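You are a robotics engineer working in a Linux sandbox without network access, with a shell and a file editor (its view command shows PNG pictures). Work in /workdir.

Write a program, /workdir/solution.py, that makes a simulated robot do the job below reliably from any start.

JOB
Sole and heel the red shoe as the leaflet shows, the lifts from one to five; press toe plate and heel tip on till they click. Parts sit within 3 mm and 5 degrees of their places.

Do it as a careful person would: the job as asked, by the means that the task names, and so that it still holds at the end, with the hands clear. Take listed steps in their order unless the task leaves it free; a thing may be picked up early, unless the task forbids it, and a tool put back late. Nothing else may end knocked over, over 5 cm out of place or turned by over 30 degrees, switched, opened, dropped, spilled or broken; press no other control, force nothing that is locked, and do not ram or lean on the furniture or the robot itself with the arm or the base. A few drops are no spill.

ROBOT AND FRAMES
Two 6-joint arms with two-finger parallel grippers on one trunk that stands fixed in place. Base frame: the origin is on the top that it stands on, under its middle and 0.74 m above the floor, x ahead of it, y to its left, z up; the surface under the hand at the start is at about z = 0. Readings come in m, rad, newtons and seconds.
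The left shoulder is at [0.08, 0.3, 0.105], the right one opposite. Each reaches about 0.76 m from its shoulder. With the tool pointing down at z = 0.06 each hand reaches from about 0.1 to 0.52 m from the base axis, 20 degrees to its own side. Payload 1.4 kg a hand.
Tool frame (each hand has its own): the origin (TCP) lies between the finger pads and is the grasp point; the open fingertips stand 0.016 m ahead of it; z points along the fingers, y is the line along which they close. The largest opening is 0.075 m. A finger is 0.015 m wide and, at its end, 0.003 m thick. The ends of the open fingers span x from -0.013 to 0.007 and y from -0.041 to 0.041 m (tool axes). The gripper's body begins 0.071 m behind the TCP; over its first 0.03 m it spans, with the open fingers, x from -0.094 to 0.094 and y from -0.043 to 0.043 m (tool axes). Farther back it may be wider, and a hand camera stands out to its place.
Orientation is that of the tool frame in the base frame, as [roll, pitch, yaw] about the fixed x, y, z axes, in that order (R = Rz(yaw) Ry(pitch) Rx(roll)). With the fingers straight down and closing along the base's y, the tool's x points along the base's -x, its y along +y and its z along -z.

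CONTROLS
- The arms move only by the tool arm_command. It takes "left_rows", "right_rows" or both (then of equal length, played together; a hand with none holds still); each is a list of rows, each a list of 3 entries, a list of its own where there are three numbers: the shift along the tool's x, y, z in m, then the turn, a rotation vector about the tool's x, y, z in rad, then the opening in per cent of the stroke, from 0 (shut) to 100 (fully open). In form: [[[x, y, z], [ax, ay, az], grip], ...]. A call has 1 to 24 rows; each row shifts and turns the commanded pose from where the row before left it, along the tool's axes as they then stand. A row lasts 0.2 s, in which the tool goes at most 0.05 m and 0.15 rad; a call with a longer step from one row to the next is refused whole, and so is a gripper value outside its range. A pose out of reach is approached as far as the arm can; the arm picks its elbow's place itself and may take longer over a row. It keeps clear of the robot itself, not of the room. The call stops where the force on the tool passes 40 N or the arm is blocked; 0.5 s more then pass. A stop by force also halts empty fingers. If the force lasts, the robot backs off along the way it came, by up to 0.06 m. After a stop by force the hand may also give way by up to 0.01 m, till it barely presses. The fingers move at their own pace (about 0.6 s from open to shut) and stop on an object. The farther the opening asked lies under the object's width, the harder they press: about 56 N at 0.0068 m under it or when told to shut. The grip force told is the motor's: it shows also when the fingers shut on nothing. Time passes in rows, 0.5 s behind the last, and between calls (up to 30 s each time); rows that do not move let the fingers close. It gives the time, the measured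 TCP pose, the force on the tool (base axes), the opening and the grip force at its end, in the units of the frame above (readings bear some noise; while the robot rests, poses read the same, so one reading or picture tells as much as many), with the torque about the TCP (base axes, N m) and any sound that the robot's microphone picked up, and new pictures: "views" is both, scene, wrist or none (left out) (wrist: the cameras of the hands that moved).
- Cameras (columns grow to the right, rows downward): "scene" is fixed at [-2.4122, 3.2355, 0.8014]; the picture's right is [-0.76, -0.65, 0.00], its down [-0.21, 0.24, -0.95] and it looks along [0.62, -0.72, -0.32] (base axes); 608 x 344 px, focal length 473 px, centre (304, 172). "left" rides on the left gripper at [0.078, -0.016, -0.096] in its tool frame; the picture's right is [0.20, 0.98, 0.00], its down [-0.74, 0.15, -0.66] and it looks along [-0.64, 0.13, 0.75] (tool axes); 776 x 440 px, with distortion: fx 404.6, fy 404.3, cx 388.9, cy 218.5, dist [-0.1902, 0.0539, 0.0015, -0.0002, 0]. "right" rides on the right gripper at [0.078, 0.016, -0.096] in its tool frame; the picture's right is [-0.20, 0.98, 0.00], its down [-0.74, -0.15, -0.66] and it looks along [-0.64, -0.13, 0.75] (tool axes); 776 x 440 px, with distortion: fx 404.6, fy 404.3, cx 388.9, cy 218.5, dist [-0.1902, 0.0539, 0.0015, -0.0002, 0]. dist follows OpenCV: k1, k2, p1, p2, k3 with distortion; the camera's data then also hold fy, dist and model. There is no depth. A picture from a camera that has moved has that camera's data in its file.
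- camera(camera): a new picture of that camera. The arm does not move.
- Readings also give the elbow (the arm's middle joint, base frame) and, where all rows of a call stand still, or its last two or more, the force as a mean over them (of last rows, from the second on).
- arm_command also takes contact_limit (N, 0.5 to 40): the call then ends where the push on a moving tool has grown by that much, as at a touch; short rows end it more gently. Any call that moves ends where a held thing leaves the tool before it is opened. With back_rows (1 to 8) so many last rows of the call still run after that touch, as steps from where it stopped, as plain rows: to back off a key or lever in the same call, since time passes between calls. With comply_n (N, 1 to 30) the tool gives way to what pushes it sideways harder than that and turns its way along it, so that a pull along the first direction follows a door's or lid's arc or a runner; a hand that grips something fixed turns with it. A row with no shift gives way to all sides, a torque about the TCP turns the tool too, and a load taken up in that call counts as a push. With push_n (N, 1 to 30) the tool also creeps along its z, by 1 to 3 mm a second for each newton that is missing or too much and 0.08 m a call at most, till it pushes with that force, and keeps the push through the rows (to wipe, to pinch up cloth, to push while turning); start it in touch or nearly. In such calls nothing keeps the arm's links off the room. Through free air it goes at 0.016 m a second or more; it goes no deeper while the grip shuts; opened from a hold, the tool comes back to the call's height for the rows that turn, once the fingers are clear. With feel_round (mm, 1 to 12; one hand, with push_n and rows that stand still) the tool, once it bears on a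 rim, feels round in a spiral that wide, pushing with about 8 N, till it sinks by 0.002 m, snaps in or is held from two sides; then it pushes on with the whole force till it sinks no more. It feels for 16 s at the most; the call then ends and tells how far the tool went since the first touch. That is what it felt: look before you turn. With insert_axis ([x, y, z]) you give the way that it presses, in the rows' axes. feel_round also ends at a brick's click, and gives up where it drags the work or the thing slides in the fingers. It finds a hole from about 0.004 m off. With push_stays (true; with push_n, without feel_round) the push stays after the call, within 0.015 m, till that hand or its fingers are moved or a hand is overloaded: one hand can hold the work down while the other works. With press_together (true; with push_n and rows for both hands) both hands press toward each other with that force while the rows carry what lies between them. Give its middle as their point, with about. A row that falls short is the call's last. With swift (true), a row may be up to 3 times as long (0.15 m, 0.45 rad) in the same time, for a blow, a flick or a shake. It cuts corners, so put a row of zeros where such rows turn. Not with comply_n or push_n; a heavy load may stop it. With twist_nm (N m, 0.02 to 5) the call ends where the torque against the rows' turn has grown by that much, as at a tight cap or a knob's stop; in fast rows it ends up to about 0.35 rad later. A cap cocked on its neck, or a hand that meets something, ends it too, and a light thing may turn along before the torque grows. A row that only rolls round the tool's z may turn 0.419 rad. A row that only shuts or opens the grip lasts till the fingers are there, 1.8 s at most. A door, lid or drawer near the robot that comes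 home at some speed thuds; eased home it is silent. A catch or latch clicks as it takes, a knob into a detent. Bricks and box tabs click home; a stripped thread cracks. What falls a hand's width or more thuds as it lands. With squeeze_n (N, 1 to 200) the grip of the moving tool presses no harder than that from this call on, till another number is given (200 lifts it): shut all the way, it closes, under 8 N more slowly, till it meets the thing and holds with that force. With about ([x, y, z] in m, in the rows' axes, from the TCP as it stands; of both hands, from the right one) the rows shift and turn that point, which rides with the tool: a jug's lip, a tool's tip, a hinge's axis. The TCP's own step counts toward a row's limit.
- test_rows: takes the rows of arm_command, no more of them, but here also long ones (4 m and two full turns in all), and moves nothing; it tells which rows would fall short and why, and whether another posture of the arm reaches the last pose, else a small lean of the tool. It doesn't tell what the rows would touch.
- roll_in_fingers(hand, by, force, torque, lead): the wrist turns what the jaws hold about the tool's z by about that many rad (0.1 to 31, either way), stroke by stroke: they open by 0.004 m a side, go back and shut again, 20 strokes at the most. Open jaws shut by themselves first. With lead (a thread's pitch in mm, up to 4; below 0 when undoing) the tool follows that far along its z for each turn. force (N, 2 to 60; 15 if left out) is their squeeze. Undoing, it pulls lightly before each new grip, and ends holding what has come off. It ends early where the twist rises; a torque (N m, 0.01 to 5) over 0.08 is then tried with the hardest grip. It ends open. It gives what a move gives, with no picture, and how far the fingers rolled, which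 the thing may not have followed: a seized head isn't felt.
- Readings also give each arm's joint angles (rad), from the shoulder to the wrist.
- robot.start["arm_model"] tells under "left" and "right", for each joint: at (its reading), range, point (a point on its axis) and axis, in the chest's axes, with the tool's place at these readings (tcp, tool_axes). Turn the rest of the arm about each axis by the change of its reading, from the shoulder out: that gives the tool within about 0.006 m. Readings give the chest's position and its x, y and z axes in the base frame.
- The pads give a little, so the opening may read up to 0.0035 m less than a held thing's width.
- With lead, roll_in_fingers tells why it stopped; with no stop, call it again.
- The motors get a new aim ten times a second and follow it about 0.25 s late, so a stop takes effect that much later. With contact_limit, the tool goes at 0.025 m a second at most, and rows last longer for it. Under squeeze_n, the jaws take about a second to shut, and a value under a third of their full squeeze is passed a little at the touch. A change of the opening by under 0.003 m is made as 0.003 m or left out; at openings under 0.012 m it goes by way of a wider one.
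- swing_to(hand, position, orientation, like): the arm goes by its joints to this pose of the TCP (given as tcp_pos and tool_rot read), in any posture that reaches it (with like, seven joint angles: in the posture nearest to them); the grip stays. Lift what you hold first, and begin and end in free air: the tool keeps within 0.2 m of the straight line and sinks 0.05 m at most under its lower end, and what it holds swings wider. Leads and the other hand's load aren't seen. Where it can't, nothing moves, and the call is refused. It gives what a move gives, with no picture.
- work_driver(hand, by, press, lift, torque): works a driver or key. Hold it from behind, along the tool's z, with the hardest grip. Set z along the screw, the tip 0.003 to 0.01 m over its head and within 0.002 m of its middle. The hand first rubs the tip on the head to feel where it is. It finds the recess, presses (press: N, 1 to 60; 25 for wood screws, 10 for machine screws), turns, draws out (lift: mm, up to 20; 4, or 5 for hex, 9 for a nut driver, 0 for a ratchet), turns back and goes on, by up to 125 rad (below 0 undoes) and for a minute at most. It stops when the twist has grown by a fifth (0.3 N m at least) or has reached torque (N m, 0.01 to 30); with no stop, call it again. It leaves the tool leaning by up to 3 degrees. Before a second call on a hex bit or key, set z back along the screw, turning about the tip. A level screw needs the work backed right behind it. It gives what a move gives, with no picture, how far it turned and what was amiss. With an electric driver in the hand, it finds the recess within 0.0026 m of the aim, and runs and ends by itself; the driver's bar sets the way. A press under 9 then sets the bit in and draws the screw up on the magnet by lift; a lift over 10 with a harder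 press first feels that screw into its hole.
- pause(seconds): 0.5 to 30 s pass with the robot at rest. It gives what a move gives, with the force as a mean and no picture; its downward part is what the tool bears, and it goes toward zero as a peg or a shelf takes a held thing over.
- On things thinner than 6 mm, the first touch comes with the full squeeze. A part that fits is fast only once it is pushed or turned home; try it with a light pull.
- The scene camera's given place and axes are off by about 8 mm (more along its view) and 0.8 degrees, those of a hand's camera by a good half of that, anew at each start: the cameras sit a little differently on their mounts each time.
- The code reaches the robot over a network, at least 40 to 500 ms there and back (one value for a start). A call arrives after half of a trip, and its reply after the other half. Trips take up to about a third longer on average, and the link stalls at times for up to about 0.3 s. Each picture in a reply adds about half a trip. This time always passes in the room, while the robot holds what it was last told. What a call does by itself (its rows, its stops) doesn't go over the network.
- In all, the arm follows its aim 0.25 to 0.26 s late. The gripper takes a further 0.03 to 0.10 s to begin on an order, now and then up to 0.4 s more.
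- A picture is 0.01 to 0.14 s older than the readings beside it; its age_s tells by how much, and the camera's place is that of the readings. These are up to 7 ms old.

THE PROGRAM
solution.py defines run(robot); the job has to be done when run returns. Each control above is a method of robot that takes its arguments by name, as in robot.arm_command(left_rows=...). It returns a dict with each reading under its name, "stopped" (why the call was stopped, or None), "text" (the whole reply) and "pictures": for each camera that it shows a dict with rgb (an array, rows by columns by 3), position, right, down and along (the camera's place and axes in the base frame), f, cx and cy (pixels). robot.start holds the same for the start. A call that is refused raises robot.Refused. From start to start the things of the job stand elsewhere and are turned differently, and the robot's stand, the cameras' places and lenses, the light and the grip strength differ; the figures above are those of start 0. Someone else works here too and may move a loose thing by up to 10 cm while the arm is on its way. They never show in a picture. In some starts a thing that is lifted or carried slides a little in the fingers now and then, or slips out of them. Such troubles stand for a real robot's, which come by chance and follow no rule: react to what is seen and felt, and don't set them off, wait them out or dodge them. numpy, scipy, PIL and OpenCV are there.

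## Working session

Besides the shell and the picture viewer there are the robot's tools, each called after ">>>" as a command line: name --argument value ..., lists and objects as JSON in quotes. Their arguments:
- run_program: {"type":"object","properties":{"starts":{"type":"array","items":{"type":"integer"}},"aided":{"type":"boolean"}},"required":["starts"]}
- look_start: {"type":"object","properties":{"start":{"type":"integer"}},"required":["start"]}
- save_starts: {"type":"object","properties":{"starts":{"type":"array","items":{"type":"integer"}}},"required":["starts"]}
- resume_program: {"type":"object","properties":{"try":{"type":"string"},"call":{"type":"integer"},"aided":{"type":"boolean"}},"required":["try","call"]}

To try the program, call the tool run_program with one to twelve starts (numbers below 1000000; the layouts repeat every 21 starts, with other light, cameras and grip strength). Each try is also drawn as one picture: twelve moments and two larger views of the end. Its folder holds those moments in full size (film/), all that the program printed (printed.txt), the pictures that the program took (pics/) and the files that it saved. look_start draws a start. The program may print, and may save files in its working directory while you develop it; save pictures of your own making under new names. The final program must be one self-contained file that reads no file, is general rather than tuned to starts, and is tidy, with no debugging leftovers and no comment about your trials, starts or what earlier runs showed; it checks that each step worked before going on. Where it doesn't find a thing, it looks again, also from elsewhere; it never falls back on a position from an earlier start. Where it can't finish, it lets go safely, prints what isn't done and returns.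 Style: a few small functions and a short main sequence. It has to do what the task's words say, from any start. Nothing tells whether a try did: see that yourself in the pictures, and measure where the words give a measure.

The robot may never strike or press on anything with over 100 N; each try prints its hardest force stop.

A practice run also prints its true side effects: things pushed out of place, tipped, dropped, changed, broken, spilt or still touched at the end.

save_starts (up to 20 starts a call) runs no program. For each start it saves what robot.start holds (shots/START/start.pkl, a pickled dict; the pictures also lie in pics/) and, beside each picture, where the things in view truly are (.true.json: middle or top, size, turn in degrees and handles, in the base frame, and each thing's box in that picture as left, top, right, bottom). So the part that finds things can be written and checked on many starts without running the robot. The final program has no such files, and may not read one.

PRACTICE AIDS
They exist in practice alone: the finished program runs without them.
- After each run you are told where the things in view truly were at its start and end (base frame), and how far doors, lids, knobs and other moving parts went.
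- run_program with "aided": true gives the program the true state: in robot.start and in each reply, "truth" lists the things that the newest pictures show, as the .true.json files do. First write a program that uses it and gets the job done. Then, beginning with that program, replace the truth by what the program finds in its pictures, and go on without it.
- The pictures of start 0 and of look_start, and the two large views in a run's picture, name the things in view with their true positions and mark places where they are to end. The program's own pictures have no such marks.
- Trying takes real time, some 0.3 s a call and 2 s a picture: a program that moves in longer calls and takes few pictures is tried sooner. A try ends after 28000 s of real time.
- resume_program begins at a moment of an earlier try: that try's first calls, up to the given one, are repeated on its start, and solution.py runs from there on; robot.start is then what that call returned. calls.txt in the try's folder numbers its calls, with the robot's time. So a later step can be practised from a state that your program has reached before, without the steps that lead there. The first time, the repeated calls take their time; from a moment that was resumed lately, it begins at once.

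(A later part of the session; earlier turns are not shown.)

```bash
cd /workdir && cat src/c_vision.py src/d_arm.py
```

```text
# ---------------------------------------------------------------- pictures

FOCAL, CENTRE, CANVAS = 404.6, np.array([480., 270.]), (960, 540)
LENS = np.array([[FOCAL, 0, CENTRE[0]], [0, FOCAL, CENTRE[1]], [0, 0, 1]])
LOOSE = spread(3, 3)
Fit = namedtuple("Fit", "pose support share info weakest", defaults=[0.])


def project(points):
    return FOCAL * points[..., :2] / np.maximum(points[..., 2:], 0.02) + CENTRE


def rates(T, points, normals):
    """By how many pixels the edge points of a shape at T move along their normals, for each small motion of it."""
    X = apply(T, points)
    pull = FOCAL / X[:, 2:] * np.c_[normals, -(normals * X[:, :2]).sum(1) / X[:, 2]] @ T[:3, :3]
    return np.c_[pull, np.cross(points, pull)]


def facing(T):
    """How squarely the top of a thing at T faces the camera, from -1 to 1."""
    return -unit(T[:3, 3]) @ T[:3, 2]


def pixels(image, uv):
    u, v = np.moveaxis(np.rint(uv).clip(0, np.array(CANVAS) - 1).astype(int), -1, 0)
    return image[v, u]


def suits(part, rgb):
    """How well colours suit a part, from 0 to 1."""
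    red, green, blue = np.moveaxis(np.log(rgb + 10), -1, 0)
    slack = (0.12, 0.2, 0.4) + 0.25 * np.r_[np.abs(part.colour[:2]) + part.black, 0]
    return 1 / (1 + norm((np.stack([red - green, blue - green, green], -1) - part.colour) / slack, axis=-1) ** 4 / 60)


def meet(eye, uv, height):
    """Where the rays of a camera through these pixels meet a level plane."""
    rays = np.c_[(uv - CENTRE) / FOCAL, np.ones(len(uv))] @ eye[:3, :3].T
    return eye[:3, 3] + rays * (height - eye[2, 3]) / np.minimum(rays[:, 2:], -0.01)


def distinct(moves, scores, apart, count):
    """The best moves, no two of them near each other."""
    moves, best = moves[np.argsort(-scores)[:20000]], []
    while len(moves) and len(best) < count:
        best.append(moves[0])
        moves = moves[(np.abs(moves - moves[0]) > apart).any(1)]
    return np.array(best)


def hidden(points, eye, planes, margin):
    """Which points the eye cannot see for a convex solid, given by its planes."""
    out = points @ planes[:, :3].T + planes[:, 3] - margin
    rate = (eye - points) @ planes[:, :3].T
    t = -out / np.where(np.abs(rate) < 1e-9, 1e-9, rate)
    enter = np.where(rate <= -1e-9, t, 0).max(1).clip(0)
    return enter < np.where(rate > -1e-9, t, 1).min(1).clip(None, 1)


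class View:
    """An undistorted hand camera picture with its colour gradients. Poses are in the camera's frame."""

    def __init__(self, picture):
        lens = np.array([[picture["f"], 0, picture["cx"]], [0, picture["fy"], picture["cy"]], [0, 0, 1]])
        maps = cv2.initUndistortRectifyMap(lens, np.array(picture["dist"], float), None, LENS, CANVAS, cv2.CV_32FC1)
        raw = picture["rgb"].astype(np.float32)
        self.rgb = cv2.remap(raw, *maps, cv2.INTER_CUBIC, borderMode=cv2.BORDER_REPLICATE).clip(0, 255)
        covered = cv2.remap(np.ones(raw.shape[:2], np.uint8), *maps, cv2.INTER_NEAREST)
        self.inside = cv2.erode(covered, np.ones((9, 9))) > 0
        smooth, light = cv2.GaussianBlur(self.rgb, (0, 0), 0.7), 32 * (cv2.GaussianBlur(self.rgb, (0, 0), 8) + 30)
        self.gx, self.gy = cv2.Scharr(smooth, -1, 1, 0) / light, cv2.Scharr(smooth, -1, 0, 1) / light
        self.blockers, self.maps = [], {}

    def unblocked(self, X, blockers):
        """Which points lie in the picture with nothing in front of them."""
        seen = pixels(self.inside, project(X)) & (X[:, 2] > 0.03)
        for shape, T in [*self.blockers, *blockers]:
            back = inv(T)
            for _, planes, _ in shape.solids:
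                seen[seen] = ~hidden(apply(back, X[seen]), back[:3, 3], planes, 0.7 * MM)
        return seen

    def edges(self, shape, T, blockers=()):
        """The shape's edge points in sight, and the normals of the edges in the picture."""
        eye = inv(T)[:3, 3]
        sight = unit(eye - shape.points)
        points = shape.points + shape.radii[:, None] * unit(np.cross(shape.tangents, sight))
        X = apply(T, points)
        seen = self.unblocked(X, blockers) & ((shape.walls * sight).sum(1) >= shape.slants)
        for owner, planes, _ in shape.solids:
            k = seen & (shape.owners != owner)
            seen[k] = ~hidden(points[k], eye, planes, 0.2 * MM)
        along = project(X + 1e-4 * shape.tangents @ T[:3, :3].T) - project(X)
        return points[seen], unit(along[seen] @ [[0, 1], [-1, 0]])

    def profile(self, uv, normals, reach):
        """At half-pixel steps along each normal: the strength of the nearest edge, its offset and its firmness."""
        steps = np.arange(-reach - 0.5, reach + 0.6, 0.5)
        grid = (uv[:, None] + steps[:, None] * normals[:, None]).astype(np.float32)
        gx, gy = (cv2.remap(g, grid, None, cv2.INTER_CUBIC) for g in (self.gx, self.gy))
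        nx, ny = normals.T[:, :, None, None]
        power = norm(gx * nx + gy * ny, axis=2)
        firm = (power - norm(gy * nx - gx * ny, axis=2)).clip(0)[:, 1:-1]
        a, b, c = power[:, :-2], power[:, 1:-1], power[:, 2:]
        peak = (b >= a) & (b > c) & (b > 0.3 * cv2.dilate(power, np.ones((1, 11)))[:, 1:-1])
        offsets = steps[1:-1] + (0.25 * (a - c) / np.minimum(a - 2 * b + c, -1e-9)).clip(-0.5, 0.5)
        return b, offsets, peak * firm ** 2 / (firm ** 2 + 0.03 ** 2)

    def measure(self, uv, normals, reach):
        """Offset and firmness of the best edge along each normal, nearer ones being preferred."""
        power, offsets, firm = self.profile(uv, normals, reach + 0.5)
        best = np.arange(len(uv)), (firm * power ** 0.3 * np.exp(-(offsets / reach) ** 2)).argmax(1)
        return offsets[best], firm[best]

    def refine(self, shape, T, sigma, blockers=(), prior=None, reaches=(2, 2)):
        """Pull the pose T onto the picture's edges, held softly to the prior pose."""
        prior, hold = T if prior is None else prior, np.diag(1 / sigma ** 2)
        for reach in reaches:
            points, normals = self.edges(shape, T, blockers)
            if len(points) < 15:
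                return Fit(T, 0., 0, np.zeros((6, 6)))
            uv = project(apply(T, points))
            offsets, firm = self.measure(uv, normals, reach)
            target = (uv * normals).sum(1) + offsets
            for _ in range(3):
                miss, J = target - (project(apply(T, points)) * normals).sum(1), rates(T, points, normals)
                weight = 0.5 * firm / (1 + (miss / (0.3 * reach)) ** 2)
                info = J.T * weight @ J
                T = T @ exp(np.linalg.solve(info + hold, J.T @ (weight * miss) - hold @ log(inv(prior) @ T)))
        support = firm * np.exp(-(miss / 1.2) ** 2)
        flat = np.linalg.qr(J[:, [0, 1, 5]])[0]
        weakest = np.linalg.eigvalsh(flat.T * support @ flat)[0]
        return Fit(T, support.mean(), len(points) / min((shape.slants <= 0).sum(), 500), info, weakest)

    def lock(self, shape, T, doubt, blockers=()):
        """The likeliest pose of a shape that is expected at T with the covariance doubt."""
        rng, root = np.random.default_rng(0), np.linalg.cholesky(doubt)
        points, normals = self.edges(shape, T, blockers)
        if len(points) < 15:
            return T
        points, normals = points[::len(points) // 300 + 1], normals[::len(points) // 300 + 1]
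        J = (rates(T, points, normals) @ root).astype(np.float32)
        off = norm(J, axis=1).mean()
        if off > 7:
            return self.search(shape, T, rng.normal(size=(min(int(4 * off ** 2.5), 20000), 6)) @ root.T, blockers)[0].pose
        firm, moves = self.profile(project(apply(T, points)), normals, 25)[2], np.zeros((1, 6))
        for scatter, count in (1.3, 2500), (0.5, 30), (0.3, 30), (0.2, 30), (0.1, 30):
            moves = np.r_[moves, (moves[:, None] + scatter * rng.normal(size=(len(moves), count, 6))).reshape(-1, 6)]
            near = np.exp(-(np.subtract.outer(*[np.arange(101) / 2] * 2) / max(1.2, 0.3 * scatter * off)) ** 2)
            at = (2 * moves.astype(np.float32) @ J.T + 50.5).clip(0, 100).astype(np.int32)
            score = 60 * (firm @ near).clip(0, 1)[np.arange(len(J)), at].mean(1) - (moves ** 2).sum(1) / 2
            moves = moves[np.argsort(-score)[:30]]
        return T @ exp(root @ moves[0])

    def track(self, shape, T, doubt, blockers=()):
        """The fit, by this picture alone, of a shape that is expected at T with the covariance doubt."""
        return self.refine(shape, self.lock(shape, T, doubt, blockers), LOOSE, blockers)

    def check(self, shape, T, tight, wide, lead=0.08):
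        """The fit of a shape that ought to be at T, and whether it plainly is elsewhere."""
        near, far = (self.refine(shape, self.lock(shape, T, np.diag(sigma ** 2)), sigma, prior=T) for sigma in (tight, wide))
        points, normals = self.edges(shape, far.pose)
        apart = ((project(apply(far.pose, points)) - project(apply(near.pose, points))) * normals).sum(1)
        return (far, True) if far.support > near.support + lead and np.mean(apart ** 2) > 1 else (near, False)

    def response(self, blur):
        """For eight directions, how near each pixel is to an edge across that direction."""
        if not self.maps:
            self.maps[0] = []
            xx, xy, yy = ((a * b) @ np.ones(3, np.float32) for a, b in
                          [(self.gx, self.gx), (self.gx, self.gy), (self.gy, self.gy)])
            for angle in np.arange(8) * np.pi / 8:
                c, s = float(np.cos(angle)), float(np.sin(angle))
                across = (c * c * xx + 2 * c * s * xy + s * s * yy).clip(0)
                firm = (np.sqrt(across) - 1.5 * np.sqrt((xx + yy - across).clip(0))).clip(0)
                self.maps[0].append(cv2.blur(firm ** 2 / (firm ** 2 + 0.03 ** 2), (3, 3)) * self.inside)
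        if blur not in self.maps:
            near = [cv2.GaussianBlur(cv2.dilate(firm, np.ones((blur, blur))), (0, 0), blur / 2) for firm in self.maps[0]]
            clutter = cv2.blur(sum(near) / 8, (21, 21))
            self.maps[blur] = np.stack([firm - clutter for firm in near], -1)
        return self.maps[blur]

    def free(self, blockers):
        """Mask of the picture outside the blockers."""
        mask = self.inside.astype(np.uint8)
        for shape, T in [*self.blockers, *blockers]:
            for _, _, corners in shape.solids:
                outline = cv2.convexHull(project(apply(T, corners)).clip(-3000, 3000).astype(np.int32))
                cv2.fillConvexPoly(mask, outline, 0)
        return cv2.erode(mask, np.ones((7, 7))) > 0

    def scores(self, shape, T, moves, blur, free, plate, count=60):
        """How well the shape's outline lies on edges, for many moves away from the pose T. A plate must show its face."""
        if len(moves) > 4000:
            return np.concatenate([self.scores(shape, T, some, blur, free, plate, count) for some in np.array_split(moves, 4)])
        always = np.flatnonzero((shape.slants <= 0) & (shape.radii == 0))
        k = always[np.linspace(0, len(always) - 1, count).astype(int)]
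        R, places = (T[:3, :3] @ Rotation.from_rotvec(moves[:, 3:]).as_matrix()).astype(np.float32), apply(T, moves[:, :3])
        X, D = ((R.reshape(-1, 3) @ v[k].T.astype(np.float32)).reshape(-1, 3, count) for v in (shape.points, shape.tangents))
        X += places.astype(np.float32)[:, :, None]
        x, y = (X[:, i] / np.maximum(X[:, 2], 0.02) for i in (0, 1))
        way = np.rint(np.arctan2(D[:, 0] - x * D[:, 2], y * D[:, 2] - D[:, 1]) * (8 / np.pi)).astype(np.int32) & 7
        u, v = ((FOCAL * w + size / 2 + 0.5).clip(0, size - 1).astype(np.int32) for w, size in zip((x, y), CANVAS))
        at = v * CANVAS[0] + u
        seen = free.ravel()[at]
        score = (self.response(blur).ravel()[at * 8 + way] * seen).sum(1) / (0.6 * seen.sum(1) + 0.4 * count)
        return score * np.interp(-(unit(places) * R[:, :, 2]).sum(1), (0.25, 0.5, 1), (0, 0.8, 1)) if plate else score

    def search(self, shape, T, moves, blockers=(), sigma=LOOSE, keep=3, plate=False):
        """Fits of the shape, the best first, starting from many moves away from the pose T."""
        rng, free, scatter = np.random.default_rng(0), self.free(blockers), moves.std(0) + 1e-6
        centre, size = moves.mean(0), np.ptp(shape.points, axis=0).max()
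        pixel = np.median(norm(apply(T, moves[:, :3]), axis=1)) / FOCAL * np.r_[1, 1, 1, [2 / size] * 3]
        moves = distinct(moves, self.scores(shape, T, moves, 9, free, plate, 36), 14 * pixel, 20 * keep)
        for blur in (9, 5, 5, 3, 3):
            near = moves[:, None] + rng.normal(size=(len(moves), 30, 6)) * 0.6 * np.minimum(blur * pixel, scatter)
            near[:, 0] = moves
            score = self.scores(shape, T, near.reshape(-1, 6), blur, free, plate).reshape(len(moves), -1)
            moves, score = near[np.arange(len(moves)), score.argmax(1)], score.max(1)
        fits = [self.refine(shape, T @ exp(move), sigma, blockers, T @ exp(np.where(scatter > sigma, move, centre)),
                            (6, 4, 3, 2, 2))
                for move in distinct(moves, score, np.maximum(5 * pixel, scatter / 5), keep)]
        return sorted(fits, key=lambda fit: -fit.support * min(fit.share, 0.6))

    def patches(self, part, blockers):
        """Pixels all over the patches that have the part's colour."""
        small = cv2.resize(self.rgb, None, fx=1 / 3, fy=1 / 3, interpolation=cv2.INTER_AREA)
        likely = cv2.dilate(cv2.erode((suits(part, small) > 0.7).astype(np.uint8), np.ones((2, 2))), np.ones((5, 5)))
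        return 6 * np.argwhere(likely[::2, ::2] & self.free(blockers)[::6, ::6])[:, ::-1]

    def colour(self, part, T, blockers=()):
        """The colour of the part's face at T."""
        X = apply(T, np.r_[part.face, 0.9 * part.face + 0.1 * np.roll(part.face, len(part.face) // 2, 0)])
        X = X[self.unblocked(X, blockers)]
        return np.median(pixels(self.rgb, project(X)), axis=0) if len(X) > 3 else np.array([0., 255, 0])

    def markings(self, part, T):
        """How much the face at T speaks for this side of a heel part: the top has a figure or ribs between the holes."""
        if part.board is not HEEL_BOARD:
            return 0
        x, y = np.meshgrid(np.linspace(4.5, 19.5, 31), np.linspace(-7, 7, 29))
        X = apply(T, np.stack([x * MM - part.seat[0, 3], y * MM, np.full_like(x, part.thick)], -1))
        profile = np.log(cv2.remap(self.rgb, project(X).astype(np.float32), None, cv2.INTER_LINEAR).mean(2) + 5).mean(0)
        contrast = np.std(profile - np.polyval(np.polyfit(x[0], profile, 3), x[0]))
        return part.side * 0.2 * np.tanh(np.log(contrast / 0.06 + 1e-3))
# ---------------------------------------------------------------- arms

def camera_pose(picture):
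    axes = np.transpose([picture[key] for key in ("right", "down", "along")])
    return pose(picture["position"], Rotation.from_matrix(axes).as_rotvec())


class Arm:
    """One arm. Poses of its tool are true ones: the readings put right by the calibration."""

    MASSES = np.array([0, 0, 1.15, 0.73, 0.22, 0.4, 0.7])
    SOFTNESS = np.array([0, 0.04, 0.03, 0.7, 0.8, 0.29]) * DEG
    PLAY = np.array([0.08, 0.03, 0.01, 0.01, 0.045, 0.055]) * DEG

    def __init__(self, robot, hand):
        self.robot, self.hand, start = robot, hand, robot.start
        model = start["arm_model"][hand]
        self.moving = np.ptp(model["range"], axis=1) > 0.1
        self.at, self.limits, points, axes = (np.array(model[key])[self.moving] for key in ("at", "range", "point", "axis"))
        self.limits[0] = -1.45, 1.45
        self.points, self.axes = points + start["chest position"], unit(axes)
        turn = Rotation.from_matrix(np.transpose(model["tool_axes"])).as_rotvec()
        self.home = pose(np.add(model["tcp"], start["chest position"]), turn)
        self.base, self.offsets, self.flange, self.local = np.eye(4), np.zeros(6), np.eye(4), np.eye(4)
        self.q, self.slack, self.opening = None, np.zeros(6), 100
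        self.held, self.grasp, self.grasps, self.span = None, None, [], 0
        self.heard, self.bias = "", np.eye(4)
        self.read(start)
        self.aim = self.reading
        self.mount = self.told_mount = inv(self.reading) @ camera_pose(start["pictures"][hand])

    def chain(self, q):
        """The tool's pose, the joints' twists, the torques of the arm's weight and the joints' places."""
        T, axes, points = np.eye(4), [], []
        for axis, point, angle in zip(self.axes, self.points, q - self.at):
            axes.append(T[:3, :3] @ axis)
            points.append(apply(T, point))
            joint = pose(turn=axis * angle)
            joint[:3, 3] = point - joint[:3, :3] @ point
            T = T @ joint
        T, axes, points = T @ self.home, np.array(axes), np.array(points)
        levers = np.r_[points, [apply(T, np.array([0.01, 0, -0.1]))]] - points[:, None]
        moments = (np.triu(np.tile(self.MASSES, (6, 1)))[:, :, None] * levers).sum(1)
        torques = 9.81 * (axes[:, 1] * moments[:, 0] - axes[:, 0] * moments[:, 1])
        return T, np.c_[np.cross(points, axes), axes].T, torques, points

    def joints(self, T, q):
        """The joint angles near q that give a pose; None where there are none."""
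        for _ in range(22):
            now, twists, *_ = self.chain(q)
            miss = log(inv(now) @ T)
            if np.abs(miss).max() < 1e-5:
                return q
            J = adjoint(inv(now)) @ twists
            step = np.linalg.solve(J.T @ J + 1e-6 * np.eye(6), J.T @ miss)
            q = q + step * min(1, 0.4 / np.abs(step).max())
        return None

    def read(self, reply):
        told = {key[len(self.hand) + 1:]: value for key, value in reply.items() if key.startswith(self.hand)}
        self.force, self.width = np.array(told["ft_force"]), told["grip_width"]
        turn = Rotation.from_euler("xyz", told["tool_rot"]).as_rotvec()
        self.told = pose(told["tcp_pos"], turn)
        self.stand(self.told @ self.bias, np.array(told["joint angles"])[self.moving])

    def stand(self, reading, angles):
        """Take in a reading of the tool's pose, and reckon how the joints bend and where they stand in their play."""
        q = self.joints(reading, angles)
        q = angles if q is None else q
        self.slack = (self.slack - (q - (q if self.q is None else self.q))).clip(-self.PLAY, self.PLAY)
        self.reading, self.q, self.bent = reading, q, q + self.slack + self.SOFTNESS * self.chain(q)[2]

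    def tool(self, q=None):
        """The tool's true pose, now or at other joint readings."""
        bent = self.bent if q is None else q + self.SOFTNESS * self.chain(q)[2]
        return self.base @ self.chain(bent + self.offsets)[0] @ self.flange @ self.local

    def camera(self):
        return self.tool() @ self.mount

    def solve(self, T, q):
        """The joint readings at which the tool truly stands at T; None where there are none."""
        q = self.joints(inv(self.base) @ T @ inv(self.flange @ self.local), q)
        return None if q is None else q - self.offsets - self.SOFTNESS * self.chain(q - self.offsets)[2]

    def nearest(self, T, spare=0.015):
        """The joint readings for T, cut back to the joints' limits."""
        for seed in self.at, self.q:
            q = self.solve(T, seed)
            if q is not None:
                return q.clip(self.limits[:, 0] + spare, self.limits[:, 1] - spare)
        raise Missed(f"The {self.hand} hand cannot reach a place.")

    def margin(self, T):
        """How far the joints stay from their limits with the tool at T."""
        q = self.solve(T, self.at)
        return -1 if q is None else min((q - self.limits[:, 0]).min(), (self.limits[:, 1] - q).min())

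    def forearm(self, T):
        """Points along the forearm and the wrist with the tool at T."""
        q = self.solve(T, self.at)
        if q is None:
            return np.zeros((0, 3))
        reading, _, _, points = self.chain(q)
        return apply(T @ inv(reading), np.r_[np.linspace(points[2], points[3], 7), np.linspace(points[3], points[4], 3)])

    def reaches(self, *poses):
        """Whether the arm can go through these poses without meeting itself."""
        way = [self.aim] + [self.chain(self.nearest(T))[0] for T in poses]
        return "fall short" not in self.robot.test_rows(**{self.hand + "_rows": self.rows(way)})["text"]

    def rows(self, way):
        steps = [log(inv(a) @ b) for a, b in zip(way, way[1:])]
        return [[step[:3].tolist(), step[3:].tolist(), self.opening] for step in steps]

    def send(self, rows, **options):
        """Play the rows; tell whether they ran to their end."""
        for first in range(0, len(rows), 24):
            reply = self.robot.arm_command(**{self.hand + "_rows": rows[first:first + 24]}, views="none", **options)
            self.read(reply)
            self.heard += str(reply.get("heard", ""))
            stopped = reply["stopped"] or any("out of reach" in key for key in reply)
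            self.aim = self.reading if stopped else self.aim
            if self.held and self.width < self.span - 9 * MM:
                raise Missed(f"The {self.held.name} slipped from the fingers.")
            if stopped:
                return False
        return True

    def follow(self, way, **options):
        """Go along poses as they read."""
        self.aim = way[-1]
        return self.send(self.rows(way), **options)

    def swing(self, *stations, pace=0.03):
        """Go by the joints through the stations."""
        way = [self.chain(self.q)[0]]
        for a, b in zip((self.q, *stations), stations):
            fine = [self.chain(q)[0] for q in np.linspace(a, b, 9)]
            steps = np.array([log(inv(A) @ B) for A, B in zip(fine, fine[1:])])
            count = int(8 * max(norm(steps[:, :3], axis=1).max() / pace, norm(steps[:, 3:], axis=1).max() / 0.13)) + 1
            way += [self.chain(q)[0] for q in np.linspace(a, b, count + 1)[1:]]
        return self.follow(way)

    def line(self, start, end, pace, **options):
        step = log(inv(start) @ end)
        count = int(max(norm(step[:3]) / pace, norm(step[3:]) / 0.08)) + 1
        return self.follow([start @ exp(step * t) for t in np.linspace(0, 1, count + 1)], **options)

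    def go(self, T, gain=0.7, pace=0.01, **options):
        """Go straight to a pose, making up the given share of what the last move fell short by."""
        q = self.nearest(T)
        q = q - (self.slack + self.q - q).clip(-self.PLAY, self.PLAY)
        return self.line(self.aim @ exp(gain * log(inv(self.aim) @ self.reading)), self.chain(q)[0], pace, **options)

    def shift(self, by, pace=0.01, **options):
        """Shift the commanded pose, which may lie beyond a touch."""
        turn = self.aim[:3, :3] @ self.tool()[:3, :3].T
        return self.line(self.aim, pose(turn @ by) @ self.aim, pace, **options)

    def open(self, width, **options):
        """Set the opening of the fingers."""
        self.opening = float(np.clip(100 * width / 0.075, 0, 100))
        self.send([[[0, 0, 0], [0, 0, 0], self.opening]] * 2, **options)

    def press(self, force, along=(0, 0, 0)):
        """Push straight down with a force, standing still or going along a shift."""
        turn, count = self.tool()[:3, :3], 7 + int(norm(along) / 0.004)
        rows = [[(along @ turn / count).tolist(), [0, 0, 0], self.opening]] * count
        self.send(rows, push_n=force, insert_axis=(-turn[2]).tolist())
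        self.aim = self.reading

    def picture(self):
        picture = self.robot.camera(camera=self.hand)["pictures"][self.hand]
        self.stand(camera_pose(picture) @ inv(self.told_mount), self.q)
        self.bias = inv(self.told) @ self.reading
        return View(picture)
```

```bash
cd /workdir && cat src/e_world.py src/f_route.py
```

```text
# ---------------------------------------------------------------- the world

class Mark:
    """A thing at rest, with what is known of its pose before any picture."""

    def __init__(self, shape, T, sigma):
        self.shape, self.pose, self.prior, self.sigma, self.columns = shape, T, T, sigma, None


class World:
    """Where the things lie and how the arms err, as all pictures so far are best explained."""

    ARM_SIGMA = np.r_[spread((15, 8, 8), 1), np.array([1, 1, 1, 4, 4, 4]) * DEG, spread(1, 0.25)]
    LOCAL_SIGMA, FIT_SIGMA = spread(0.3, 0.1), spread(0.15, 0.3)

    def __init__(self, robot):
        self.left, self.right = self.arms = Arm(robot, "left"), Arm(robot, "right")
        self.left.columns, self.right.columns = np.arange(36).reshape(2, 18)
        self.marks, self.shots, self.shoe, self.boards = [], [], None, {}
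        self.loose, self.stock, self.places, self.last, self.blocked = list(PARTS), list(PARTS), {}, {}, []
        self.covariance = np.diag(np.tile(self.ARM_SIGMA, 2) ** 2)

    def add(self, shape, T, sigma):
        mark = Mark(shape, T, sigma)
        mark.columns = len(self.covariance) + np.arange(6)
        self.marks.append(mark)
        self.covariance = block_diag(self.covariance, np.diag(sigma ** 2))
        return mark

    def effects(self, arm, bent):
        """The tool's pose at these joint angles, and how each error of the arm moves it."""
        chain, twists, *_ = arm.chain(bent + arm.offsets)
        back = adjoint(inv(chain @ arm.flange))
        return arm.base @ chain @ arm.flange, np.c_[back, back @ twists, np.eye(6)]

    def adjust(self):
        """One Gauss-Newton step on the arms' errors and the marks' poses. Each picture has a small error of its own."""
        hold = 1 / np.concatenate([self.ARM_SIGMA] * 2 + [mark.sigma for mark in self.marks]) ** 2
        state = np.concatenate([np.r_[log(arm.base), arm.offsets, log(arm.flange)] for arm in self.arms]
                               + [log(inv(mark.prior) @ mark.pose) for mark in self.marks])
        H, g, systems = np.diag(hold), -hold * state, []
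        for shot in self.shots:
            tool, effects = self.effects(shot.arm, shot.bent)
            columns = np.concatenate([shot.arm.columns] + [mark.columns for mark in shot.fits])
            misses = [log(inv(tool @ shot.arm.mount @ fit.pose) @ mark.pose) for mark, fit in shot.fits.items()]
            B = np.vstack([-adjoint(inv(mark.pose) @ tool) for mark in shot.fits])
            W, J = shot.info * shot.trust[:, None], np.c_[B @ effects, np.eye(len(B))]
            gain = np.linalg.solve(np.diag(shot.calm / self.LOCAL_SIGMA ** 2) + B.T @ W @ B, B.T @ W)
            pull = J.T @ (W - W @ B @ gain)
            H[np.ix_(columns, columns)] += pull @ J
            g[columns] -= pull @ np.concatenate(misses)
            systems.append((shot, columns, np.concatenate(misses), J, B, gain))
        self.covariance = inv(H)
        step = self.covariance @ g
        for arm in self.arms:
            base, offsets, flange = step[arm.columns].reshape(3, 6)
            arm.base, arm.offsets, arm.flange = arm.base @ exp(base), arm.offsets + offsets, arm.flange @ exp(flange)
        for mark in self.marks:
            mark.pose = mark.pose @ exp(step[mark.columns])
        for shot, columns, miss, J, B, gain in systems:
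            miss = miss + J @ step[columns]
            local = -gain @ miss
            miss = miss + B @ local
            shot.trust = np.repeat(1 / (1 + (miss * (shot.info @ miss)).reshape(-1, 6).sum(1) / 12), 6)
            shot.calm, shot.arm.local = min(1, 10 / (4 + norm(local / self.LOCAL_SIGMA) ** 2)), exp(local)
        return np.abs(step).max()

    def note(self, arm, fits):
        """Take in the fits of one picture."""
        floor = np.diag(self.FIT_SIGMA ** 2)
        info = block_diag(*[fit.info @ inv(np.eye(6) + floor @ fit.info) for fit in fits.values()])
        self.shots.append(SimpleNamespace(arm=arm, bent=arm.bent, fits=fits, info=info, trust=np.ones(len(info)), calm=1))
        for turn in range(8):
            if self.adjust() < 0.002 and turn:
                break

    def doubt(self, arm, mark):
        """The covariance of the mark's pose as the arm's camera will see it."""
        tool, effects = self.effects(arm, arm.bent)
        B, columns = -adjoint(inv(mark.pose) @ tool), np.r_[arm.columns, mark.columns]
        J = np.c_[B @ effects, np.eye(6)]
        return J @ self.covariance[np.ix_(columns, columns)] @ J.T + B * (2 * self.LOCAL_SIGMA) ** 2 @ B.T

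    def sight(self, view, arm, mark):
        """The fit of a mark where it is expected; None where it does not show there."""
        T = inv(arm.camera()) @ mark.pose
        blockers = [] if mark is self.shoe else [(self.shoe.shape, inv(arm.camera()) @ self.shoe.pose)]
        if norm(T[:3, 3]) > 0.45 or len(view.edges(mark.shape, T, blockers)[0]) < 25:
            return None
        fit = view.track(mark.shape, T, 2 * self.doubt(arm, mark), blockers)
        return fit if fit.support > 0.5 and fit.share > 0.2 and (mark is self.shoe or facing(fit.pose) > 0.25) else None

    def snap(self, arm):
        """A picture in which the fingers are known to hide things."""
        view = arm.picture()
        view.blockers = [(finger_shape(arm.width), inv(arm.mount))]
        return view

    def look(self, arm):
        """Take a picture and learn from all known things in it. Gives the view and their fits."""
        view = self.snap(arm)
        if arm.held and arm.grasps:
            self.fit_held(view, arm)
        fits = {mark: fit for mark in [self.shoe, *self.places.values()] if (fit := self.sight(view, arm, mark))}
        if fits:
            self.note(arm, fits)
        else:
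            arm.local = np.eye(4)
        return view, fits

    def fit_held(self, view, arm):
        """Find how the held part sits in the fingers: in one of the ways that it has sat, unless it has plainly slid."""
        shape, tight = arm.held.shape, spread(0.35, (0.4, 0.4, 1))
        T = max((inv(arm.mount) @ grasp for grasp in arm.grasps), key=lambda T: view.refine(shape, T, tight).support)
        for wide in spread(2, 4), spread(6, 12):
            fit, moved = view.check(shape, T, tight, wide, 0.14 if arm.held.black else 0.08)
            if fit.support > 0.6:
                break
        if fit.support < 0.4:
            raise Missed(f"The {arm.held.name} does not show in the fingers.")
        arm.grasp = arm.mount @ fit.pose
        arm.grasps += [arm.grasp] * moved
        view.blockers.append((shape, fit.pose))

    def fit_fingers(self, arm):
        """Find how the camera sits on the hand, from its open fingers; tell whether they showed well."""
        moves = np.random.default_rng(0).normal(size=(6000, 6)) * spread((6, 4, 6), 0)
        fit = arm.picture().search(finger_shape(arm.width), inv(arm.mount), moves, sigma=spread(6, 0.3))[0]
        if fit.support > 0.7:
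            arm.mount = inv(fit.pose)
        return fit.support > 0.7

    def spot_shoe(self, arm):
        """Seek the shoe at the largest red patch in a picture; tell whether it is there."""
        view, eye = self.snap(arm), arm.camera()
        red, green, blue = cv2.GaussianBlur(view.rgb, (0, 0), 2).transpose(2, 0, 1) + 10
        _, labels, sizes, _ = cv2.connectedComponentsWithStats(((red > 2.3 * np.maximum(green, blue))
                                                                & view.free(())).astype(np.uint8))
        if sizes[1:, 4].max(initial=0) < 2500:
            return False
        patch = meet(eye, np.argwhere(labels == 1 + sizes[1:, 4].argmax())[::10, ::-1], SHOE_HEIGHT - 0.005)
        middle, shape, fits = patch.mean(0), shoe_shape(), []
        way = np.linalg.svd(patch - middle, full_matrices=False)[2][0]
        moves = np.random.default_rng(0).normal(size=(30000, 6)) * spread((18, 18, 10), (3, 3, 7))
        moves = moves @ adjoint(pose((0.09, 0, 0.02))).T
        for yaw in np.arctan2(way[1], way[0]) + np.array([0, np.pi]):
            T = level((*middle[:2], SHOE_HEIGHT), yaw) @ pose((-0.08, 0, 0))
            fits += view.search(shape, inv(eye) @ T, moves)
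        fit = max(fits, key=lambda fit: fit.support * min(fit.share, 0.6))
        if fit.support < 0.55 or fit.share < 0.5:
            return False
        T = eye @ fit.pose
        self.shoe = self.add(shape, level((*T[:2, 3], SHOE_HEIGHT), heading(T)), spread((50, 50, 2), (0.1, 0.1, 20)))
        self.note(arm, {self.shoe: fit})
        return True

    def guesses(self, part, eye, uv):
        """Batches of poses for a part that shows at these pixels: lying, then tipped, on edge or on the shoe."""
        rng = np.random.default_rng(len(self.shots))
        yaws = np.arange(0, 2 * np.pi, max(5 * MM / part.radius, 3 * DEG))
        grid = len(uv) * len(yaws)
        kinds = [(up(part.foot), [0, BOARD_HEIGHT, BLOCK_HEIGHT, BLOCK_HEIGHT], 0, grid)]
        if part.name in self.last:
            kinds += [(part.lying, [0, 0, BOARD_HEIGHT], DEG, 2 * grid)] * bool(part.lying[0, 2])
            kinds += [(part.lying, 0.003 + np.linspace(0, 0.25) ** 2, 16 * DEG, 3 * grid),
                      (up(0), np.linspace(0.12, 0.18), 16 * DEG, 3 * grid)]
            kinds += [(T, [0, 0, BOARD_HEIGHT], 3 * DEG, grid) for T in part.standing]
        for rest, heights, sway, count in kinds * bool(grid):
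            k = rng.permutation(count)[:200000]
            places = meet(eye, uv[k % len(uv)], rng.choice(heights, (len(k), 1)) + rest[2, 3] + part.thick) - (0, 0, part.thick)
            turns = Rotation.from_euler("xyz", np.c_[sway * rng.normal(size=(len(k), 2)), yaws[k // len(uv) % len(yaws)]])
            turns, sight = turns * Rotation.from_matrix(rest[:3, :3]), eye[:3, 3] - places
            likely = (norm(sight, axis=1) < 0.4) & ((turns.apply([0, 0, 1]) * unit(sight)).sum(1) > 0.4)
            likely &= (places[:, 0] > 0.03) & (np.hypot(places[:, 0] - 0.06, np.abs(places[:, 1]) - 0.3) < 0.57)
            if heights[0] > 0.1:
                likely &= self.shoe.shape.distances(apply(inv(self.shoe.pose), places)) < 0.05
            if likely.sum() > 50:
                yield np.c_[places, turns.as_rotvec()][likely], bool(heights[0] > 0.1)

    def sightings(self, view, eye, sides, uv, others):
        """Fits of the sides of a part round these pixels that have its colour, each with a score and its side."""
        found = []
        for side in sides:
            for moves, on_shoe in self.guesses(side, eye, uv):
                for fit in view.search(side.shape, inv(eye), moves, others[on_shoe:], plate=True):
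                    colour = view.colour(side, fit.pose, others[on_shoe:])
                    rivals = [suits(other, colour) for other in HEEL_PARTS if other.board is side.board]
                    if fit.share > 0.7 and facing(fit.pose) > 0.35 and suits(side, colour) >= max([0.6, *rivals]):
                        doubtful = 0.05 * (tilt(eye @ fit.pose) > 5 * DEG) - view.markings(side, fit.pose)
                        found.append(((fit.support + fit.weakest) / 2 - doubtful, side, fit))
        return found

    def spot(self, arm, part, votes):
        """Seek a part anywhere in a new picture, either way up if it has been lost. Gives the side with the most votes."""
        (view, known), eye, lost = self.look(arm), arm.camera(), part.name in self.last
        others = [(self.shoe.shape, inv(eye) @ self.shoe.pose)]
        others += [(other.shape, known[mark].pose) for other, mark in self.places.items() if mark in known
                   and known[mark].support > 0.65 and other.name != part.name and other.board is part.board is HEEL_BOARD]
        sides = [part, part.other][:1 + lost]
        found = self.sightings(view, eye, sides, view.patches(part, others[1:]), others)
        if found and lost:
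            places = np.array([fit.pose[:3, 3] for *_, fit in found])
            for place in distinct(places, np.array([fit.support + fit.weakest for *_, fit in found]), 0.025, 2):
                near = place + 0.2 * part.radius * np.random.default_rng(0).normal(size=(400, 3))
                found += self.sightings(view, eye, sides, project(near), others)
        found.sort(key=lambda three: three[0])
        best = {side: (score, fit) for score, side, fit in found if fit.support > 0.62 and fit.weakest > 0.45}
        votes.update({side: score - 0.5 for side, (score, _) in best.items()})
        side = max(best, key=votes.get, default=None)
        if side:
            self.places.pop(side.other, None)
            self.place(side, eye @ best[side][1].pose)
            self.note(arm, {self.places[side]: best[side][1]})
        return side

    def place(self, part, T, shift=10, turn=5):
        """Expect a part at T. One that is low down and nearly level lies flat."""
        flat = tilt(T) < 5 * DEG and T[2, 3] < 0.05
        T = level(T[:3, 3], heading(T)) if flat else T
        self.places[part] = self.add(part.shape, T, spread(shift, (0.4, 0.4, turn) if flat else turn))

    def lay_out(self, part):
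        """A part found on its block tells where its board and the other parts on that are."""
        mark = self.places[part]
        if part in self.stock and abs(mark.pose[2, 3] - part.home[2, 3]) < 5 * MM:
            self.boards[part.board] = Shape().add(part.board, inv(part.home)), mark
            for other in self.stock:
                if other.board is part.board and other is not part:
                    self.place(other, mark.pose @ inv(part.home) @ other.home, 3, 2)

    def forget(self, part):
        self.last[part.name] = self.places.pop(part).pose[:3, 3]

    def obstacles(self, spare=None):
        """The shapes and poses of all known things but the spared part."""
        things = [(self.shoe.shape, self.shoe), (PINS, self.shoe), *self.boards.values()] if self.shoe else []
        things += [(part.shape, mark) for part, mark in self.places.items() if part is not spare]
        return [(TRUNK, np.eye(4))] + [(shape, mark.pose) for shape, mark in things]

    def distances(self, points, spare=None):
        """About how far each of the points is from the things on the table."""
        return np.min([shape.distances(apply(inv(T), points)) for shape, T in self.obstacles(spare)], axis=0)

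    def other(self, arm):
        return self.arms[arm is self.left]

    def nearer(self, point):
        """The arms, first the one on whose side a point lies."""
        return self.arms if point[1] > 0.06 else self.arms[::-1]

    def seat(self, part):
        return self.shoe.pose @ part.seat

    def join(self, part):
        """From now on the part belongs to the shoe."""
        self.shoe.shape.add(part.shape, part.seat)
        self.loose.remove(part)
        self.places.pop(part, None)
# ---------------------------------------------------------------- ways through free air

def clearance(world, arm, T, width=None, spare=None):
    """About how much more room than they need the arm at T and what it holds have, leaving out the spared part."""
    points, need = hand_points(round(arm.width if width is None else width, 3))
    if arm.held and arm.held is not spare:
        load = apply(arm.grasp, arm.held.shape.points[::3])
        points, need = np.r_[points, load], np.r_[need, [1.5 * MM] * len(load)]
    forearm = arm.forearm(T)
    points, need = np.r_[apply(T, points), forearm], np.r_[need, np.linspace(0.04, 0.058, len(forearm))]
    return (np.minimum(points[:, 2], world.distances(points, spare)) - need).min()


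def tucked(q):
    """The posture drawn in and raised, in which the arm swings over everything."""
    return np.r_[np.clip(q[0], -1, 1), -0.32, 1.714, 1.429, np.pi / 2, q[5]]


def resting(arm):
    """The posture in which an arm waits; the left one turns aside, as the right one comes far over."""
    return tucked(arm.at) - (0.5 * (arm.hand == "left"), 0, 0, 0, 0, 0)


def room(world, arm, stations):
    """The least clearance on the way through the stations."""
    return min(clearance(world, arm, arm.tool(a + t ** 1.5 * (b - a)))
               for a, b in zip(stations, stations[1:]) for t in np.linspace(0, 1, 13)[1:])


def way_out(world, arm, q):
    """Stations from q to the tucked posture that keep clear of things."""
    T, ways = arm.tool(q), [[q, tucked(q)]]
    wanted = min(0.015, clearance(world, arm, T))
    for shift in [(0, 0, 0.03), (-0.04, 0, 0.02), (0, 0.04, 0.03), (0, 0.07, 0.06), (-0.07, 0, 0.02), (0, -0.05, 0.04)]:
        if room(world, arm, ways[-1]) >= wanted:
            return ways[-1]
        if arm.margin(pose(shift) @ T) > -0.3:
            aside = arm.nearest(pose(shift) @ T, 0.04)
            ways.append([q, aside, tucked(aside)])
    return max(ways, key=lambda way: room(world, arm, way))


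def route(world, arm, q, least):
    """Stations to q. The arm draws in by the least share or more, till it crosses high enough and clear of things."""
    if not least and norm(log(inv(arm.tool()) @ arm.tool(q)) / spread(120, 50)) < 1 and room(world, arm, [arm.q, q]) > 0.012:
        return [q]
    out, back = way_out(world, arm, arm.q), way_out(world, arm, q)
    for share in np.linspace(least, 1, 6):
        ends = [way[-2] + share * (way[-1] - way[-2]) for way in (out, back)]
        x, _, z = np.transpose([arm.tool(between)[:3, 3] for between in np.linspace(*ends, 7)])
        if x.max() < 0.38 and z.min() > 0.075 and room(world, arm, [ends[0], np.mean(ends, 0), ends[1]]) > 0.02:
            break
    return out[1:-1] + ends + back[-2::-1]


def travel(world, arm, T=None):
    """Go to a pose through free air, or with none to the resting posture."""
    q = resting(arm) if T is None else arm.nearest(T, 0.04)
    if not any(arm.swing(*route(world, arm, q, least)) for least in (0, 1)):
        raise Missed(f"The {arm.hand} arm did not get through.")


def gaze(world, arm, target, yaw, distance):
    """Bring a place into the camera's view, clear of the fingers; tell whether that can be done."""
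    for farther, lean in product((0, 0.03, 0.06), np.arange(0, 36, 4) * DEG):
        sight = apply(arm.mount, (distance + farther) * unit(np.array([0, -0.17, 1])))
        T = pose(target) @ pointing(yaw, lean) @ pose(-sight)
        if arm.margin(T) > 0.08 and T[2, 3] > 0.075 and clearance(world, arm, T) > 0.012:
            try:
                travel(world, arm, T)
            except Missed:
                return False
            return True
    return False
```

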